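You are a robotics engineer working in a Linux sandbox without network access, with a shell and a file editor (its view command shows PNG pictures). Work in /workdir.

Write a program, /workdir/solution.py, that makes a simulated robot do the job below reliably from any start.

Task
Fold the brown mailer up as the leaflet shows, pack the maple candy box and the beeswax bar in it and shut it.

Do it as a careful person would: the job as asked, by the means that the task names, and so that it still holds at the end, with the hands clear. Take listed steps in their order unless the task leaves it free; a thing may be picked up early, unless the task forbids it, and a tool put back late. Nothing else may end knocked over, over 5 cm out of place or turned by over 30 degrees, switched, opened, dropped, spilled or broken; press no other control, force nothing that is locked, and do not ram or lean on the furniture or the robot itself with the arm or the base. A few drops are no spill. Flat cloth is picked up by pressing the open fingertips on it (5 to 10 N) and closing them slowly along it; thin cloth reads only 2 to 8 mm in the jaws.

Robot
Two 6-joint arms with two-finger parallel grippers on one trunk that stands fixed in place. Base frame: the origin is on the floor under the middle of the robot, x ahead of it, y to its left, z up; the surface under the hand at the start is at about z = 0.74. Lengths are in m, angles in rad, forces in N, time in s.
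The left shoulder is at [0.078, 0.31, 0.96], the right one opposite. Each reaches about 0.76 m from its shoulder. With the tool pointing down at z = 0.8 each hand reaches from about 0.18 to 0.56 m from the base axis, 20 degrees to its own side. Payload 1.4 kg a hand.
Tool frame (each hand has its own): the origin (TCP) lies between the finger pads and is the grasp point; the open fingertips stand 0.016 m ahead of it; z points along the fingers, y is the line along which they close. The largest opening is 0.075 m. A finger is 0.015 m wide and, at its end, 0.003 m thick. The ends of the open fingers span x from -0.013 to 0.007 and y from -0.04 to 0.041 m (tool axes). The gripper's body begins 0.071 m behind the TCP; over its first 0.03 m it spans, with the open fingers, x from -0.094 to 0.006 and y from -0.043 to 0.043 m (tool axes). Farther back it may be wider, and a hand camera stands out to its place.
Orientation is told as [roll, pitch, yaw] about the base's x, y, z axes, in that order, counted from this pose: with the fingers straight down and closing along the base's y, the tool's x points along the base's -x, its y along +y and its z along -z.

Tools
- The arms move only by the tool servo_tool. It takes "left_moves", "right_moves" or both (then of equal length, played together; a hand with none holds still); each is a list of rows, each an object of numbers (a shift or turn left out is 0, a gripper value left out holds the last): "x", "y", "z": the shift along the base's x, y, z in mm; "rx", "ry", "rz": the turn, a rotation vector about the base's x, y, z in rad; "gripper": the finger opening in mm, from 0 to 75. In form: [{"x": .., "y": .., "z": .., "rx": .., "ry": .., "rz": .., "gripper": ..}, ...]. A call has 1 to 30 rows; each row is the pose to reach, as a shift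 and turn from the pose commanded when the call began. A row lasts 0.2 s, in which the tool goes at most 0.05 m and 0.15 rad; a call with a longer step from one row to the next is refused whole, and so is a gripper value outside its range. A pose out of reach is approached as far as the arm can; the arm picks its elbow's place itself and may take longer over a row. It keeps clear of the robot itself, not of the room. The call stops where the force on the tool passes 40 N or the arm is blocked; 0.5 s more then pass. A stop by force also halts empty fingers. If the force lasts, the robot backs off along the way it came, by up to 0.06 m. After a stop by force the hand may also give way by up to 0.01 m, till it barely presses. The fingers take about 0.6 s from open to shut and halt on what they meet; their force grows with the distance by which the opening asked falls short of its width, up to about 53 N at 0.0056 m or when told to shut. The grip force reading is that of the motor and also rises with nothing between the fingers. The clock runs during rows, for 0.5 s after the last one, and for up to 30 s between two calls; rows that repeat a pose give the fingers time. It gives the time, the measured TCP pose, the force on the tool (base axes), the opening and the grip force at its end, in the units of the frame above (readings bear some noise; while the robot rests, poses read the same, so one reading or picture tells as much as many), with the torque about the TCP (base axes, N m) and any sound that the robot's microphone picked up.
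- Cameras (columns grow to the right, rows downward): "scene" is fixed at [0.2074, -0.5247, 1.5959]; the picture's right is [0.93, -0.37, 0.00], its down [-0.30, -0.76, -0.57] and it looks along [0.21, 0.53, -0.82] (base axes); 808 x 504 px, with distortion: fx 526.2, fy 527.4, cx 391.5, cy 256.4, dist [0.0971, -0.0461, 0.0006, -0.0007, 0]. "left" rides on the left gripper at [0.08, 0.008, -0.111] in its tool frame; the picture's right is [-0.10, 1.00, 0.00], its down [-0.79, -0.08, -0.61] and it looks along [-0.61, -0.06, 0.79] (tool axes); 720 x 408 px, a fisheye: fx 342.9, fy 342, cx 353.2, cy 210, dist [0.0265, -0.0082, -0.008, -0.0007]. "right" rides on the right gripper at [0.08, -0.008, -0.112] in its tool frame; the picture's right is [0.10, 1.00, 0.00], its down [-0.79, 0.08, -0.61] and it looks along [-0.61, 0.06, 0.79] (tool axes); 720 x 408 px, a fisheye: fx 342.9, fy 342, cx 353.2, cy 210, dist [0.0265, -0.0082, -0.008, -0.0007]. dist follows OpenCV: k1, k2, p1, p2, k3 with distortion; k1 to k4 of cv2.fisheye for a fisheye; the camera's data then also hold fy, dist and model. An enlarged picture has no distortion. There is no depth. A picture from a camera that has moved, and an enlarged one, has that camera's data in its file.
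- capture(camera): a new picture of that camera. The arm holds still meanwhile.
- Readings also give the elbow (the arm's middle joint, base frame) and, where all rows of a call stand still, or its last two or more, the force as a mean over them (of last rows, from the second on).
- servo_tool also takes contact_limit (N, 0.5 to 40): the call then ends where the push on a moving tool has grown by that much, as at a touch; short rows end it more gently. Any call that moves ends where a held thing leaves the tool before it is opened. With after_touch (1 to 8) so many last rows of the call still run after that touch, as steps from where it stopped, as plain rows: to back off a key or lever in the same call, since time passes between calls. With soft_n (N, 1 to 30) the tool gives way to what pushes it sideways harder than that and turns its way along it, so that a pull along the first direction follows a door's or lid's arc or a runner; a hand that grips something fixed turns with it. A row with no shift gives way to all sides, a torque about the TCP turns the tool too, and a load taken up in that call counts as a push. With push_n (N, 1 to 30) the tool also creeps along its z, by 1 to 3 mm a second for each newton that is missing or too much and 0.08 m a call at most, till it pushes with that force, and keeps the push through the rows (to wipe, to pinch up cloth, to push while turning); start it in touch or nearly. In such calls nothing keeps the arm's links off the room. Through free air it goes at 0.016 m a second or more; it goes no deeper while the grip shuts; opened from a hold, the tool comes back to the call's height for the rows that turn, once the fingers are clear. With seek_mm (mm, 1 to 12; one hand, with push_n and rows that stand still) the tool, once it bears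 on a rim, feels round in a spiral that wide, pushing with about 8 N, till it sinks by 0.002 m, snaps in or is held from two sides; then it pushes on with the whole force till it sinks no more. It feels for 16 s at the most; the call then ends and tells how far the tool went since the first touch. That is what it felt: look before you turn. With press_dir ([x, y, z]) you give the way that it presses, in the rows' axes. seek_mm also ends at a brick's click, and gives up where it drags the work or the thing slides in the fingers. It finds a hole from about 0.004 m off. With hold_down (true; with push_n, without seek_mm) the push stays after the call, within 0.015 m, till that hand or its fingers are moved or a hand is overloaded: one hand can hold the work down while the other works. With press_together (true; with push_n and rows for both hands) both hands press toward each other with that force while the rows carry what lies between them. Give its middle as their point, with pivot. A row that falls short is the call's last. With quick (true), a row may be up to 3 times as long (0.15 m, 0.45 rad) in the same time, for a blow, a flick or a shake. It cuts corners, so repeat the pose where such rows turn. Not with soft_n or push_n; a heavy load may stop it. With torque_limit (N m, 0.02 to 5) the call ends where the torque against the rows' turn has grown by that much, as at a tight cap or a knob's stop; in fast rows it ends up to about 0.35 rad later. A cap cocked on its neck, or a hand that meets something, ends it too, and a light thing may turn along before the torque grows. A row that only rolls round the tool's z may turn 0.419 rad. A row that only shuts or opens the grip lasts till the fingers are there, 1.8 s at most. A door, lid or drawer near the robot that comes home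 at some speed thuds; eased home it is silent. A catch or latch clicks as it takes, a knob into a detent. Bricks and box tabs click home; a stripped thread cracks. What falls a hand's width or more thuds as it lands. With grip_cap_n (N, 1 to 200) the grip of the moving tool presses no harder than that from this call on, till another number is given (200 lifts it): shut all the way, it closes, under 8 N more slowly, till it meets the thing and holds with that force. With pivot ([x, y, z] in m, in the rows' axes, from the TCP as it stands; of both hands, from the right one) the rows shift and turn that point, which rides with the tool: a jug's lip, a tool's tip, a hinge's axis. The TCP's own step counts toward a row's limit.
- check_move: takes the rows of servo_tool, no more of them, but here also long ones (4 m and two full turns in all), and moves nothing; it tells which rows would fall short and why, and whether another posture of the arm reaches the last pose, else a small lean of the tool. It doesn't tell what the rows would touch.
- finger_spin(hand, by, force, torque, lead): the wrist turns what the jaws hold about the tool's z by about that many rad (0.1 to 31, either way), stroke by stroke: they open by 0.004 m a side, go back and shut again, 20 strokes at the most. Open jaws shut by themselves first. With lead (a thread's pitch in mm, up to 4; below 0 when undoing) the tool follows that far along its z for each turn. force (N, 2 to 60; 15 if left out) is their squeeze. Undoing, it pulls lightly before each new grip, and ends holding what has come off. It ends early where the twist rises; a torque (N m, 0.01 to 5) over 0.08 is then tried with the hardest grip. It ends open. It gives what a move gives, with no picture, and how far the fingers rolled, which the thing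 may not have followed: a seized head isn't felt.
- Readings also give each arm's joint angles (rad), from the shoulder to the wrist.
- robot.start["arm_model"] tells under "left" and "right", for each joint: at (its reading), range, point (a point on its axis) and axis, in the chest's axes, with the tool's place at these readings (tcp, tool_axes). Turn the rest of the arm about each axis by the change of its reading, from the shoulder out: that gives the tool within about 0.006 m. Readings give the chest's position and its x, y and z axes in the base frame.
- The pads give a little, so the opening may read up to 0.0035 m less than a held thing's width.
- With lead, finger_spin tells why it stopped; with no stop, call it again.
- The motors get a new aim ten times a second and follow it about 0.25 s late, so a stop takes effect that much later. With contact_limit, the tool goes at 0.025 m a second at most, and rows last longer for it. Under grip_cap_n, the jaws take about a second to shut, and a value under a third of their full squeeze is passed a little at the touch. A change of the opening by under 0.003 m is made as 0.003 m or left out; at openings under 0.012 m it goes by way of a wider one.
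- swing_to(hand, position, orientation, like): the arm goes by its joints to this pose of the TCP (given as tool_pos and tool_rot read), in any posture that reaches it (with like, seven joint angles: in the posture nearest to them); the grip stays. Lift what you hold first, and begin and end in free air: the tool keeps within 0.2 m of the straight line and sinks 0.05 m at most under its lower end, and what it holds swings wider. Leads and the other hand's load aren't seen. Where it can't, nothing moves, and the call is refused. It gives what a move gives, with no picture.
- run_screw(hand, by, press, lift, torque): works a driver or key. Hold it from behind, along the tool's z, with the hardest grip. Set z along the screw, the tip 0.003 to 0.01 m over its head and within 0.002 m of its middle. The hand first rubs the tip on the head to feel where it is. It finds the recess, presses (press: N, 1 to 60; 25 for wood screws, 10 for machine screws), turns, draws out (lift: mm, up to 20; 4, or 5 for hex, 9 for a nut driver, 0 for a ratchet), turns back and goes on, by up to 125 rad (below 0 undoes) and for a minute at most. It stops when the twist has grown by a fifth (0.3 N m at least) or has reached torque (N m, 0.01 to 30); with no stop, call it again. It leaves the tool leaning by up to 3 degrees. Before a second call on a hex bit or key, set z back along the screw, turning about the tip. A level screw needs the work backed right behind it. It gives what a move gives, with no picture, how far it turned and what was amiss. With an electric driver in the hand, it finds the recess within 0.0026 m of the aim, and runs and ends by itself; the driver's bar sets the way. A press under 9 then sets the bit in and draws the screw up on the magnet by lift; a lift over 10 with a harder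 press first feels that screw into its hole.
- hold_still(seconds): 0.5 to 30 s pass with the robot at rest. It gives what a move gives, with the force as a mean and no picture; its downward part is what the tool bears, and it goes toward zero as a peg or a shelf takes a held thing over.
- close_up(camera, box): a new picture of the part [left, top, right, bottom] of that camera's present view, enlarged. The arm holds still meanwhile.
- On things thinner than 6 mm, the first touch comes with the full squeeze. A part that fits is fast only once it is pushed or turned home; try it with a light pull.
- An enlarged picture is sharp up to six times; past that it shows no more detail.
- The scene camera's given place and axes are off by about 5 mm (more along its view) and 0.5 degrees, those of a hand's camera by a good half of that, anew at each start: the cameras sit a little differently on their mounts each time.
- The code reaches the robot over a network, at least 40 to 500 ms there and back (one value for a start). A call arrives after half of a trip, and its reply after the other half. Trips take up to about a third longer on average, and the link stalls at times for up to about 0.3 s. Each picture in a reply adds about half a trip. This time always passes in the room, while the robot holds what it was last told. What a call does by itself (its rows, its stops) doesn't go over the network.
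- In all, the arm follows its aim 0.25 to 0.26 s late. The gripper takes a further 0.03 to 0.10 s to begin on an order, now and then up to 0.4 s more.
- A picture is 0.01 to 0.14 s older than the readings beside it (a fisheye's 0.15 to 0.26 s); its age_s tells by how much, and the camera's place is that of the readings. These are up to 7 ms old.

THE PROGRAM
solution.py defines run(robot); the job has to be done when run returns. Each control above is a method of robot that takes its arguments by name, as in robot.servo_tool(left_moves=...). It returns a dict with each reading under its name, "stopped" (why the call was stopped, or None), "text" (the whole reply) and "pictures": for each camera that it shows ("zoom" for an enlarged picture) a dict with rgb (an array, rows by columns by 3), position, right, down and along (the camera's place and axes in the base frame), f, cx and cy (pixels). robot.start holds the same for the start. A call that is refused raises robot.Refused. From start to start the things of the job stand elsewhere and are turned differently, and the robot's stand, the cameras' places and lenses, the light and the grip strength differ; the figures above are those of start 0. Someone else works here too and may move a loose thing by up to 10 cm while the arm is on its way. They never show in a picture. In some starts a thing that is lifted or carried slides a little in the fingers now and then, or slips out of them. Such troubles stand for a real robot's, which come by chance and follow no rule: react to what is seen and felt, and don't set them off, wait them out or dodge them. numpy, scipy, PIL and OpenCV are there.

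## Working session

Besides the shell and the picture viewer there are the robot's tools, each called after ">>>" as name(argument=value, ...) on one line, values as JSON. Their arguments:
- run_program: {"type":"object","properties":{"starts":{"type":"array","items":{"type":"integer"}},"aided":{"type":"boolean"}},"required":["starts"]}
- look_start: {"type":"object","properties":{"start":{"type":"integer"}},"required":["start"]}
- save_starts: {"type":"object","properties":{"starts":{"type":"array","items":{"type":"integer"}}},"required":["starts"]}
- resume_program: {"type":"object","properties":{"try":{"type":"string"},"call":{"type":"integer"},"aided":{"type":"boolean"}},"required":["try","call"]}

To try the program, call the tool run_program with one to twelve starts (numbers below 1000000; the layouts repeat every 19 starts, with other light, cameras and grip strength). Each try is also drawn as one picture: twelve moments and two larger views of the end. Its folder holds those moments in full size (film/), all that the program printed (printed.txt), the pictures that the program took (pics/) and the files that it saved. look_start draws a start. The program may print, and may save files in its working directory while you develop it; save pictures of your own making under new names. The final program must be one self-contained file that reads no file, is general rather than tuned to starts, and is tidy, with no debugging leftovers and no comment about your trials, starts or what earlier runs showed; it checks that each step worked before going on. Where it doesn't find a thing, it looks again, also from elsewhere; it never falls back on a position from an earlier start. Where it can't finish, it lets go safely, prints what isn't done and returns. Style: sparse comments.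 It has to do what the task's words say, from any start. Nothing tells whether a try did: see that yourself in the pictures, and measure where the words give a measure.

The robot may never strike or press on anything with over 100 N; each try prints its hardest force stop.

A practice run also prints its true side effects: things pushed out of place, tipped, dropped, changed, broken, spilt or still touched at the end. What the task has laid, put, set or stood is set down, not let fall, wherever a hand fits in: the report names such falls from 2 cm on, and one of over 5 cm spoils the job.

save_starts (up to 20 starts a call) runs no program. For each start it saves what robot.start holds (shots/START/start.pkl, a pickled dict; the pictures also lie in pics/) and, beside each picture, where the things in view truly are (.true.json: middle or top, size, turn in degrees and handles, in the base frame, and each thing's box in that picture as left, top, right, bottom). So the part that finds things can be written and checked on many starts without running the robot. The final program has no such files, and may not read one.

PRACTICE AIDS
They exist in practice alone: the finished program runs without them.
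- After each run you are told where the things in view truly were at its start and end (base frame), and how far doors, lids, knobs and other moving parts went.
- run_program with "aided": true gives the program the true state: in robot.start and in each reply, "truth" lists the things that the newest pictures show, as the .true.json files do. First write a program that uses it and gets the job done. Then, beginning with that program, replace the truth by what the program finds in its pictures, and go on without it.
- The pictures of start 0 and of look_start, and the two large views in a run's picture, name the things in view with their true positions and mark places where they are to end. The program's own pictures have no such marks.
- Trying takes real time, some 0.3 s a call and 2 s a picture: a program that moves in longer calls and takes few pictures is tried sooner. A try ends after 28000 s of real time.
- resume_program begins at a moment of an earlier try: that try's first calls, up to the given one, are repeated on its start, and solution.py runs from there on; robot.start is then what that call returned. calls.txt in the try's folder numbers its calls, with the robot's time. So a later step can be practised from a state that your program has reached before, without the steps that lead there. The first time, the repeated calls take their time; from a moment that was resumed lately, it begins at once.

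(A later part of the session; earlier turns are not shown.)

>>> run_program(starts=[80,66,63,62,69,59], aided=true)

```text
start 80: the program ran to its end; ended at 374 s after 162 calls; force stops 0; side effects: none; picture: runs/107_start80/film.png
truly, at the start (base frame, m): brown mailer middle [0.419, 0.02, 0.741], turned -72.0 degrees; maple candy box middle [0.542, 0.26, 0.749], turned -105.0 degrees; brown mailer inside top [0.423, 0.021, 0.743], turned -72.0 degrees; beeswax bar middle [0.485, -0.336, 0.748], turned 107.0 degrees; end wall middle [0.415, -0.83, 0.798], turned -90.0 degrees; brown mailer left inner wall middle [0.361, 0.2, 0.741], turned to 0.0 degrees (shut 90.0, open 0.0); comb frame middle [0.415, -0.87, 0.792], turned -90.0 degrees; brown mailer left wall top middle [0.372, 0.167, 0.741], turned to 0.0 degrees (shut 90.0, open 0.0); brown mailer left outer wall middle [0.382, 0.134, 0.741], turned to -0.0 degrees (shut 90.0, open 0.0); entrance wall middle [0.415, -0.91, 0.798], turned -90.0 degrees; brown mailer left front ear middle [0.306, 0.098, 0.741], turned to -0.0 degrees (shut 90.0, open 0.0); brown mailer left back ear middle [0.466, 0.149, 0.741], turned to 0.0 degrees (shut 90.0, open 0.0); brown mailer right inner wall middle [0.476, -0.16, 0.741], turned to 0.0 degrees (shut 90.0, open 0.0)
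truly, at the end (base frame, m): brown mailer middle [0.399, 0.019, 0.741], turned -92.0 degrees; maple candy box middle [0.461, 0.41, 0.749], turned 179.0 degrees; brown mailer inside top [0.403, 0.019, 0.743], turned -92.0 degrees; beeswax bar middle [0.464, -0.411, 0.748], turned -179.0 degrees; brown mailer left lid wing middle [0.502, 0.116, 0.844], turned to 0.1 degrees (shut 90.0, open 0.0); brown mailer right lid wing middle [0.493, -0.084, 0.846], turned to 5.9 degrees (shut 90.0, open 0.0); brown mailer left inner wall middle [0.406, 0.208, 0.742], turned to 0.7 degrees (shut 90.0, open 0.0); brown mailer right inner wall middle [0.393, -0.17, 0.742], turned to -0.0 degrees (shut 90.0, open 0.0); brown mailer left back ear middle [0.467, 0.125, 0.77], turned to -10.4 degrees (shut 90.0, open 0.0); brown mailer left wall top middle [0.405, 0.174, 0.742], turned to 0.9 degrees (shut 90.0, open 0.0); brown mailer right wall top middle [0.394, -0.136, 0.742], turned to 0.2 degrees (shut 90.0, open 0.0); brown mailer right back ear middle [0.46, -0.091, 0.77], turned to -10.4 degrees (shut 90.0, open 0.0); brown mailer right outer wall middle [0.395, -0.101, 0.742], turned to 0.0 degrees (shut 90.0, open 0.0); brown mailer right front ear middle [0.335, -0.087, 0.771], turned to -12.3 degrees (shut 90.0, open 0.0); brown mailer left outer wall middle [0.403, 0.139, 0.742], turned to 0.0 degrees (shut 90.0, open 0.0); brown mailer left front ear middle [0.342, 0.129, 0.771], turned to -12.3 degrees (shut 90.0, open 0.0)
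truly, parts that move: brown mailer left inner wall turns from 90 (shut) to 0 (open) degrees: 0 at the start, 0 to 0.7 on the way, 0.7 at the end; brown mailer left wall top turns from 90 (shut) to 0 (open) degrees: 0 at the start, 0 to 0.9 on the way, 0.9 at the end; brown mailer left outer wall turns from 90 (shut) to 0 (open) degrees: -0 at the start, -1.1 to 2.7 on the way, 0 at the end; brown mailer left front ear turns from 90 (shut) to 0 (open) degrees: -0 at the start, -26 to 1.3 on the way, -12.3 at the end; brown mailer left back ear turns from 90 (shut) to 0 (open) degrees: 0 at the start, -29.1 to 0 on the way, -10.4 at the end; brown mailer right inner wall turns from 90 (shut) to 0 (open) degrees: 0 at the start, 0 to 0 on the way, -0 at the end; brown mailer right front ear turns from 90 (shut) to 0 (open) degrees: -0 at the start, -26 to 0.6 on the way, -12.3 at the end; brown mailer right wall top turns from 90 (shut) to 0 (open) degrees: 0 at the start, 0 to 0.2 on the way, 0.2 at the end

start 66: the program ran to its end; ended at 341 s after 153 calls; force stops 0; side effects: none; picture: runs/107_start66/film.png
truly, at the start (base frame, m): brown mailer middle [0.265, 0.017, 0.741], turned -89.0 degrees; maple candy box middle [0.424, 0.327, 0.749], turned 166.0 degrees; brown mailer inside top [0.269, 0.017, 0.743], turned -89.0 degrees; beeswax bar middle [0.322, -0.367, 0.748], turned -105.0 degrees; brown mailer left back ear middle [0.347, 0.127, 0.741], turned to 0.0 degrees (shut 90.0, open 0.0); brown mailer left lid wing middle [0.433, 0.121, 0.741], turned to 0.0 degrees (shut 90.0, open 0.0); brown mailer left wall top middle [0.262, 0.172, 0.741], turned to 0.0 degrees (shut 90.0, open 0.0); brown mailer left outer wall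 middle [0.263, 0.137, 0.741], turned to -0.0 degrees (shut 90.0, open 0.0); brown mailer left inner wall middle [0.261, 0.206, 0.741], turned to 0.0 degrees (shut 90.0, open 0.0); brown mailer back wall middle [0.351, 0.019, 0.741], turned to -0.0 degrees (shut 90.0, open 0.0); brown mailer right wall top middle [0.269, -0.138, 0.741], turned to 0.0 degrees (shut 90.0, open 0.0); brown mailer right inner wall middle [0.27, -0.172, 0.741], turned to 0.0 degrees (shut 90.0, open 0.0); brown mailer lid middle [0.435, 0.02, 0.741], turned to -0.0 degrees (shut 90.0, open 0.0); brown mailer right outer wall middle [0.268, -0.103, 0.741], turned to -0.0 degrees (shut 90.0, open 0.0); brown mailer right back ear middle [0.352, -0.09, 0.741], turned to 0.0 degrees (shut 90.0, open 0.0); brown mailer left front ear middle [0.179, 0.124, 0.741], turned to -0.0 degrees (shut 90.0, open 0.0)
truly, at the end (base frame, m): brown mailer middle [0.382, 0.012, 0.741], turned -101.0 degrees; maple candy box middle [0.459, 0.407, 0.749], turned 180.0 degrees; brown mailer inside top [0.386, 0.011, 0.743], turned -101.0 degrees; beeswax bar middle [0.456, -0.417, 0.748], turned 179.0 degrees; brown mailer right lid wing middle [0.459, -0.105, 0.846], turned to 5.2 degrees (shut 90.0, open 0.0); brown mailer left lid wing middle [0.498, 0.092, 0.845], turned to 0.1 degrees (shut 90.0, open 0.0); brown mailer left inner wall middle [0.417, 0.197, 0.743], turned to 0.9 degrees (shut 90.0, open 0.0); brown mailer right inner wall middle [0.347, -0.174, 0.742], turned to -0.0 degrees (shut 90.0, open 0.0); brown mailer right back ear middle [0.425, -0.107, 0.77], turned to -9.9 degrees (shut 90.0, open 0.0); brown mailer right wall top middle [0.353, -0.141, 0.742], turned to 0.2 degrees (shut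 90.0, open 0.0); brown mailer left wall top middle [0.411, 0.164, 0.742], turned to 1.1 degrees (shut 90.0, open 0.0); brown mailer left back ear middle [0.465, 0.106, 0.77], turned to -9.7 degrees (shut 90.0, open 0.0); brown mailer right outer wall middle [0.36, -0.106, 0.742], turned to 0.0 degrees (shut 90.0, open 0.0); brown mailer left front ear middle [0.343, 0.129, 0.771], turned to -9.6 degrees (shut 90.0, open 0.0); brown mailer right front ear middle [0.303, -0.084, 0.771], turned to -9.6 degrees (shut 90.0, open 0.0); brown mailer left outer wall middle [0.404, 0.129, 0.742], turned to 0.0 degrees (shut 90.0, open 0.0)
truly, parts that move: brown mailer left back ear turns from 90 (shut) to 0 (open) degrees: 0 at the start, -29.6 to 0 on the way, -9.7 at the end; brown mailer left lid wing turns from 90 (shut) to 0 (open) degrees: 0 at the start, 0 to 0.1 on the way, 0.1 at the end; brown mailer left wall top turns from 90 (shut) to 0 (open) degrees: 0 at the start, 0 to 1.1 on the way, 1.1 at the end; brown mailer left outer wall turns from 90 (shut) to 0 (open) degrees: -0 at the start, -1.3 to 3 on the way, 0 at the end; brown mailer left inner wall turns from 90 (shut) to 0 (open) degrees: 0 at the start, 0 to 0.9 on the way, 0.9 at the end; brown mailer back wall turns from 90 (shut) to 0 (open) degrees: -0 at the start, -0 to 111.7 on the way, 78.3 at the end; brown mailer right wall top turns from 90 (shut) to 0 (open) degrees: 0 at the start, 0 to 0.2 on the way, 0.2 at the end; brown mailer right inner wall turns from 90 (shut) to 0 (open) degrees: 0 at the start, 0 to 0 on the way, -0 at the end

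start 63: the program ran to its end; ended at 366 s after 162 calls; force stops 0; side effects: none; picture: runs/107_start63/film.png
truly, at the start (base frame, m): brown mailer middle [0.441, 0.098, 0.741], turned -94.0 degrees; maple candy box middle [0.404, 0.36, 0.749], turned -173.0 degrees; brown mailer inside top [0.445, 0.098, 0.743], turned -94.0 degrees; beeswax bar middle [0.523, -0.285, 0.748], turned -178.0 degrees; brown mailer front wall middle [0.356, 0.104, 0.741], turned to 0.0 degrees (shut 90.0, open 0.0); brown mailer left front ear middle [0.364, 0.213, 0.741], turned to -0.0 degrees (shut 90.0, open 0.0); brown mailer left outer wall middle [0.449, 0.218, 0.741], turned to -0.0 degrees (shut 90.0, open 0.0); brown mailer right front ear middle [0.35, -0.004, 0.741], turned to -0.0 degrees (shut 90.0, open 0.0); brown mailer left wall top middle [0.451, 0.253, 0.741], turned to 0.0 degrees (shut 90.0, open 0.0); brown mailer left inner wall middle [0.454, 0.287, 0.741], turned to 0.0 degrees (shut 90.0, open 0.0); brown mailer right outer wall middle [0.433, -0.021, 0.741], turned to -0.0 degrees (shut 90.0, open 0.0); end wall middle [0.465, -0.78, 0.798], turned -90.0 degrees; brown mailer back wall middle [0.527, 0.093, 0.741], turned to -0.0 degrees (shut 90.0, open 0.0); brown mailer left back ear middle [0.532, 0.201, 0.741], turned to 0.0 degrees (shut 90.0, open 0.0); brown mailer right wall top middle [0.431, -0.056, 0.741], turned to 0.0 degrees (shut 90.0, open 0.0); brown mailer right inner wall middle [0.429, -0.09, 0.741], turned to 0.0 degrees (shut 90.0, open 0.0)
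truly, at the end (base frame, m): brown mailer middle [0.395, 0.018, 0.741], turned -93.0 degrees; maple candy box middle [0.452, 0.411, 0.749], turned 180.0 degrees; brown mailer inside top [0.399, 0.018, 0.743], turned -93.0 degrees; beeswax bar middle [0.454, -0.412, 0.748], turned -180.0 degrees; brown mailer left lid wing middle [0.498, 0.112, 0.845], turned to 0.1 degrees (shut 90.0, open 0.0); brown mailer right lid wing middle [0.484, -0.088, 0.847], turned to 5.9 degrees (shut 90.0, open 0.0); brown mailer right inner wall middle [0.383, -0.171, 0.742], turned to -0.0 degrees (shut 90.0, open 0.0); brown mailer left inner wall middle [0.406, 0.207, 0.742], turned to 0.7 degrees (shut 90.0, open 0.0); brown mailer right wall top middle [0.385, -0.137, 0.742], turned to 0.3 degrees (shut 90.0, open 0.0); brown mailer left wall top middle [0.404, 0.173, 0.742], turned to 0.9 degrees (shut 90.0, open 0.0); brown mailer right back ear middle [0.452, -0.094, 0.77], turned to -10.5 degrees (shut 90.0, open 0.0); brown mailer left back ear middle [0.465, 0.122, 0.77], turned to -10.2 degrees (shut 90.0, open 0.0); brown mailer right front ear middle [0.327, -0.086, 0.771], turned to -12.9 degrees (shut 90.0, open 0.0); brown mailer right outer wall middle [0.387, -0.102, 0.742], turned to 0.0 degrees (shut 90.0, open 0.0); brown mailer left outer wall middle [0.402, 0.138, 0.742], turned to 0.0 degrees (shut 90.0, open 0.0); brown mailer left front ear middle [0.34, 0.13, 0.771], turned to -12.9 degrees (shut 90.0, open 0.0)
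truly, parts that move: brown mailer front wall turns from 90 (shut) to 0 (open) degrees: 0 at the start, 0 to 146.3 on the way, 86.8 at the end; brown mailer left front ear turns from 90 (shut) to 0 (open) degrees: -0 at the start, -27.5 to 1.3 on the way, -12.9 at the end; brown mailer left outer wall turns from 90 (shut) to 0 (open) degrees: -0 at the start, -1.5 to 2.6 on the way, 0 at the end; brown mailer right front ear turns from 90 (shut) to 0 (open) degrees: -0 at the start, -27.5 to -0 on the way, -12.9 at the end; brown mailer left wall top turns from 90 (shut) to 0 (open) degrees: 0 at the start, 0 to 0.9 on the way, 0.9 at the end; brown mailer left inner wall turns from 90 (shut) to 0 (open) degrees: 0 at the start, 0 to 0.7 on the way, 0.7 at the end; brown mailer right outer wall turns from 90 (shut) to 0 (open) degrees: -0 at the start, -0 to 1 on the way, 0 at the end; brown mailer back wall turns from 90 (shut) to 0 (open) degrees: -0 at the start, -0 to 108 on the way, 79.4 at the end

start 62: the program ran to its end; ended at 437 s after 161 calls; force stops 0; side effects: none; picture: runs/107_start62/film.png
truly, at the start (base frame, m): brown mailer middle [0.343, 0.1, 0.741], turned -97.0 degrees; maple candy box middle [0.53, 0.317, 0.749], turned 69.0 degrees; brown mailer inside top [0.347, 0.1, 0.743], turned -97.0 degrees; beeswax bar middle [0.499, -0.14, 0.748], turned 108.0 degrees; brown mailer left inner wall middle [0.368, 0.288, 0.741], turned to 0.0 degrees (shut 90.0, open 0.0); brown mailer left wall top middle [0.364, 0.254, 0.741], turned to 0.0 degrees (shut 90.0, open 0.0); brown mailer left outer wall middle [0.359, 0.219, 0.741], turned to -0.0 degrees (shut 90.0, open 0.0); brown mailer left front ear middle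 [0.274, 0.219, 0.741], turned to -0.0 degrees (shut 90.0, open 0.0); brown mailer left back ear middle [0.441, 0.197, 0.741], turned to 0.0 degrees (shut 90.0, open 0.0); brown mailer front wall middle [0.259, 0.112, 0.741], turned to 0.0 degrees (shut 90.0, open 0.0); brown mailer left lid wing middle [0.525, 0.178, 0.741], turned to 0.0 degrees (shut 90.0, open 0.0); brown mailer back wall middle [0.428, 0.089, 0.741], turned to -0.0 degrees (shut 90.0, open 0.0); brown mailer lid middle [0.511, 0.078, 0.741], turned to -0.0 degrees (shut 90.0, open 0.0); end wall middle [0.365, -0.73, 0.798], turned -90.0 degrees; brown mailer right front ear middle [0.246, 0.004, 0.741], turned to -0.0 degrees (shut 90.0, open 0.0); brown mailer right outer wall middle [0.328, -0.019, 0.741], turned to -0.0 degrees (shut 90.0, open 0.0)
truly, at the end (base frame, m): brown mailer middle [0.395, 0.021, 0.741], turned -94.0 degrees; maple candy box middle [0.457, 0.413, 0.749], turned 0.0 degrees; brown mailer inside top [0.399, 0.021, 0.743], turned -94.0 degrees; beeswax bar middle [0.456, -0.411, 0.748], turned 0.0 degrees; brown mailer right lid wing middle [0.485, -0.085, 0.846], turned to 5.9 degrees (shut 90.0, open 0.0); brown mailer left lid wing middle [0.499, 0.115, 0.845], turned to 0.1 degrees (shut 90.0, open 0.0); brown mailer left inner wall middle [0.406, 0.21, 0.743], turned to 0.8 degrees (shut 90.0, open 0.0); brown mailer right inner wall middle [0.383, -0.167, 0.742], turned to -0.1 degrees (shut 90.0, open 0.0); brown mailer right back ear middle [0.452, -0.091, 0.77], turned to -10.0 degrees (shut 90.0, open 0.0); brown mailer right wall top middle [0.385, -0.133, 0.742], turned to 0.1 degrees (shut 90.0, open 0.0); brown mailer left wall top middle [0.404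, 0.176, 0.742], turned to 1.1 degrees (shut 90.0, open 0.0); brown mailer left back ear middle [0.466, 0.125, 0.77], turned to -10.7 degrees (shut 90.0, open 0.0); brown mailer right front ear middle [0.328, -0.083, 0.771], turned to -10.9 degrees (shut 90.0, open 0.0); brown mailer right outer wall middle [0.387, -0.098, 0.742], turned to 0.1 degrees (shut 90.0, open 0.0); brown mailer left outer wall middle [0.402, 0.141, 0.742], turned to 0.0 degrees (shut 90.0, open 0.0); brown mailer left front ear middle [0.341, 0.133, 0.771], turned to -10.9 degrees (shut 90.0, open 0.0)
truly, parts that move: brown mailer left inner wall turns from 90 (shut) to 0 (open) degrees: 0 at the start, 0 to 0.8 on the way, 0.8 at the end; brown mailer left wall top turns from 90 (shut) to 0 (open) degrees: 0 at the start, 0 to 1.1 on the way, 1.1 at the end; brown mailer left outer wall turns from 90 (shut) to 0 (open) degrees: -0 at the start, -1.5 to 2.7 on the way, 0 at the end; brown mailer left front ear turns from 90 (shut) to 0 (open) degrees: -0 at the start, -24 to 1.1 on the way, -10.9 at the end; brown mailer left back ear turns from 90 (shut) to 0 (open) degrees: 0 at the start, -28.2 to 0 on the way, -10.7 at the end; brown mailer front wall turns from 90 (shut) to 0 (open) degrees: 0 at the start, 0 to 145.1 on the way, 86.2 at the end; brown mailer left lid wing turns from 90 (shut) to 0 (open) degrees: 0 at the start, 0 to 0.1 on the way, 0.1 at the end; brown mailer back wall turns from 90 (shut) to 0 (open) degrees: -0 at the start, -0 to 111.4 on the way, 78.6 at the end

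start 69: the program ran to its end; ended at 383 s after 160 calls; force stops 0; side effects: none; picture: runs/107_start69/film.png
truly, at the start (base frame, m): brown mailer middle [0.307, -0.023, 0.741], turned -106.0 degrees; maple candy box middle [0.472, 0.144, 0.749], turned 35.0 degrees; brown mailer inside top [0.311, -0.024, 0.743], turned -106.0 degrees; beeswax bar middle [0.451, -0.308, 0.748], turned 50.0 degrees; brown mailer right inner wall middle [0.255, -0.205, 0.741], turned to 0.0 degrees (shut 90.0, open 0.0); brown mailer left inner wall middle [0.36, 0.158, 0.741], turned to 0.0 degrees (shut 90.0, open 0.0); brown mailer right wall top middle [0.264, -0.172, 0.741], turned to 0.0 degrees (shut 90.0, open 0.0); brown mailer left wall top middle [0.351, 0.125, 0.741], turned to 0.0 degrees (shut 90.0, open 0.0); end wall middle [0.315, -0.88, 0.798], turned -90.0 degrees; brown mailer right outer wall middle [0.274, -0.139, 0.741], turned to -0.0 degrees (shut 90.0, open 0.0); brown mailer right back ear middle [0.358, -0.151, 0.741], turned to 0.0 degrees (shut 90.0, open 0.0); brown mailer left front ear middle [0.257, 0.105, 0.741], turned to -0.0 degrees (shut 90.0, open 0.0); brown mailer left outer wall middle [0.341, 0.092, 0.741], turned to -0.0 degrees (shut 90.0, open 0.0)
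truly, at the end (base frame, m): brown mailer middle [0.388, 0.01, 0.741], turned -94.0 degrees; maple candy box middle [0.455, 0.404, 0.749], turned 0.0 degrees; brown mailer inside top [0.392, 0.01, 0.743], turned -94.0 degrees; beeswax bar middle [0.453, -0.419, 0.748], turned 0.0 degrees; brown mailer left lid wing middle [0.496, 0.102, 0.844], turned to 0.1 degrees (shut 90.0, open 0.0); brown mailer right lid wing middle [0.479, -0.097, 0.846], turned to 6.4 degrees (shut 90.0, open 0.0); brown mailer right inner wall middle [0.374, -0.179, 0.742], turned to -0.0 degrees (shut 90.0, open 0.0); brown mailer left inner wall middle [0.402, 0.199, 0.742], turned to 0.7 degrees (shut 90.0, open 0.0); brown mailer right wall top middle [0.376, -0.144, 0.742], turned to 0.2 degrees (shut 90.0, open 0.0); brown mailer right back ear middle [0.444, -0.103, 0.77], turned to -8.0 degrees (shut 90.0, open 0.0); brown mailer left back ear middle [0.46, 0.113, 0.77], turned to -8.0 degrees (shut 90.0, open 0.0); brown mailer left wall top middle [0.399, 0.164, 0.742], turned to 0.9 degrees (shut 90.0, open 0.0); brown mailer right front ear middle [0.32, -0.094, 0.771], turned to -9.8 degrees (shut 90.0, open 0.0); brown mailer right outer wall middle [0.379, -0.11, 0.742], turned to 0.0 degrees (shut 90.0, open 0.0); brown mailer left outer wall middle [0.397, 0.13, 0.742], turned to 0.0 degrees (shut 90.0, open 0.0); brown mailer left front ear middle [0.336, 0.123, 0.771], turned to -9.8 degrees (shut 90.0, open 0.0)
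truly, parts that move: brown mailer right inner wall turns from 90 (shut) to 0 (open) degrees: 0 at the start, 0 to 0 on the way, -0 at the end; brown mailer left inner wall turns from 90 (shut) to 0 (open) degrees: 0 at the start, 0 to 0.7 on the way, 0.7 at the end; brown mailer right wall top turns from 90 (shut) to 0 (open) degrees: 0 at the start, 0 to 0.3 on the way, 0.2 at the end; brown mailer left wall top turns from 90 (shut) to 0 (open) degrees: 0 at the start, 0 to 0.9 on the way, 0.9 at the end; brown mailer right outer wall turns from 90 (shut) to 0 (open) degrees: -0 at the start, -0 to 0.7 on the way, 0 at the end; brown mailer right back ear turns from 90 (shut) to 0 (open) degrees: 0 at the start, -23.1 to 0 on the way, -8 at the end; brown mailer left front ear turns from 90 (shut) to 0 (open) degrees: -0 at the start, -23.1 to 1.3 on the way, -9.8 at the end; brown mailer left outer wall turns from 90 (shut) to 0 (open) degrees: -0 at the start, -1.3 to 2.6 on the way, 0 at the end

start 59: the program ran to its end; ended at 400 s after 161 calls; force stops 0; side effects: none; picture: runs/107_start59/film.png
truly, at the start (base frame, m): brown mailer middle [0.301, -0.056, 0.741], turned -66.0 degrees; maple candy box middle [0.441, 0.218, 0.749], turned 11.0 degrees; brown mailer inside top [0.304, -0.054, 0.743], turned -66.0 degrees; beeswax bar middle [0.406, -0.349, 0.748], turned 169.0 degrees; end wall middle [0.315, -0.88, 0.798], turned -90.0 degrees; brown mailer left inner wall middle [0.225, 0.117, 0.741], turned to 0.0 degrees (shut 90.0, open 0.0); comb frame middle [0.315, -0.92, 0.792], turned -90.0 degrees; brown mailer left wall top middle [0.238, 0.086, 0.741], turned to 0.0 degrees (shut 90.0, open 0.0); brown mailer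 right inner wall middle [0.377, -0.229, 0.741], turned to 0.0 degrees (shut 90.0, open 0.0); brown mailer left lid wing middle [0.416, 0.104, 0.741], turned to 0.0 degrees (shut 90.0, open 0.0); brown mailer left back ear middle [0.334, 0.077, 0.741], turned to 0.0 degrees (shut 90.0, open 0.0); entrance wall middle [0.315, -0.96, 0.798], turned -90.0 degrees; brown mailer right wall top middle [0.363, -0.198, 0.741], turned to 0.0 degrees (shut 90.0, open 0.0); brown mailer right front ear middle [0.268, -0.189, 0.741], turned to -0.0 degrees (shut 90.0, open 0.0); brown mailer left outer wall middle [0.252, 0.054, 0.741], turned to -0.0 degrees (shut 90.0, open 0.0)
truly, at the end (base frame, m): brown mailer middle [0.39, 0.02, 0.741], turned -93.0 degrees; maple candy box middle [0.458, 0.413, 0.749], turned 0.0 degrees; brown mailer inside top [0.394, 0.02, 0.743], turned -93.0 degrees; beeswax bar middle [0.459, -0.41, 0.748], turned -180.0 degrees; brown mailer right lid wing middle [0.482, -0.085, 0.846], turned to 5.3 degrees (shut 90.0, open 0.0); brown mailer left lid wing middle [0.495, 0.115, 0.845], turned to 0.1 degrees (shut 90.0, open 0.0); brown mailer right inner wall middle [0.379, -0.169, 0.742], turned to -0.0 degrees (shut 90.0, open 0.0); brown mailer left inner wall middle [0.4, 0.209, 0.742], turned to 0.6 degrees (shut 90.0, open 0.0); brown mailer right wall top middle [0.381, -0.135, 0.742], turned to 0.2 degrees (shut 90.0, open 0.0); brown mailer right back ear middle [0.448, -0.092, 0.77], turned to -9.7 degrees (shut 90.0, open 0.0); brown mailer left wall top middle [0.398, 0.175, 0.742], turned to 0.8 degrees (shut 90.0, open 0.0); brown mailer left back ear middle [0.46, 0.125, 0.77], turned to -9.7 degrees (shut 90.0, open 0.0);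 brown mailer right front ear middle [0.324, -0.085, 0.771], turned to -8.9 degrees (shut 90.0, open 0.0); brown mailer right outer wall middle [0.383, -0.1, 0.742], turned to 0.1 degrees (shut 90.0, open 0.0); brown mailer left outer wall middle [0.396, 0.14, 0.742], turned to 0.0 degrees (shut 90.0, open 0.0); brown mailer left front ear middle [0.336, 0.132, 0.771], turned to -8.9 degrees (shut 90.0, open 0.0)
truly, parts that move: brown mailer left inner wall turns from 90 (shut) to 0 (open) degrees: 0 at the start, 0 to 0.6 on the way, 0.6 at the end; brown mailer left wall top turns from 90 (shut) to 0 (open) degrees: 0 at the start, 0 to 0.9 on the way, 0.8 at the end; brown mailer right inner wall turns from 90 (shut) to 0 (open) degrees: 0 at the start, 0 to 0 on the way, -0 at the end; brown mailer left lid wing turns from 90 (shut) to 0 (open) degrees: 0 at the start, 0 to 0.1 on the way, 0.1 at the end; brown mailer left back ear turns from 90 (shut) to 0 (open) degrees: 0 at the start, -25 to 0 on the way, -9.7 at the end; brown mailer right wall top turns from 90 (shut) to 0 (open) degrees: 0 at the start, 0 to 0.2 on the way, 0.2 at the end; brown mailer right front ear turns from 90 (shut) to 0 (open) degrees: -0 at the start, -20.5 to 0.7 on the way, -8.9 at the end; brown mailer left outer wall turns from 90 (shut) to 0 (open) degrees: -0 at the start, -0.9 to 2.7 on the way, 0 at the end
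```

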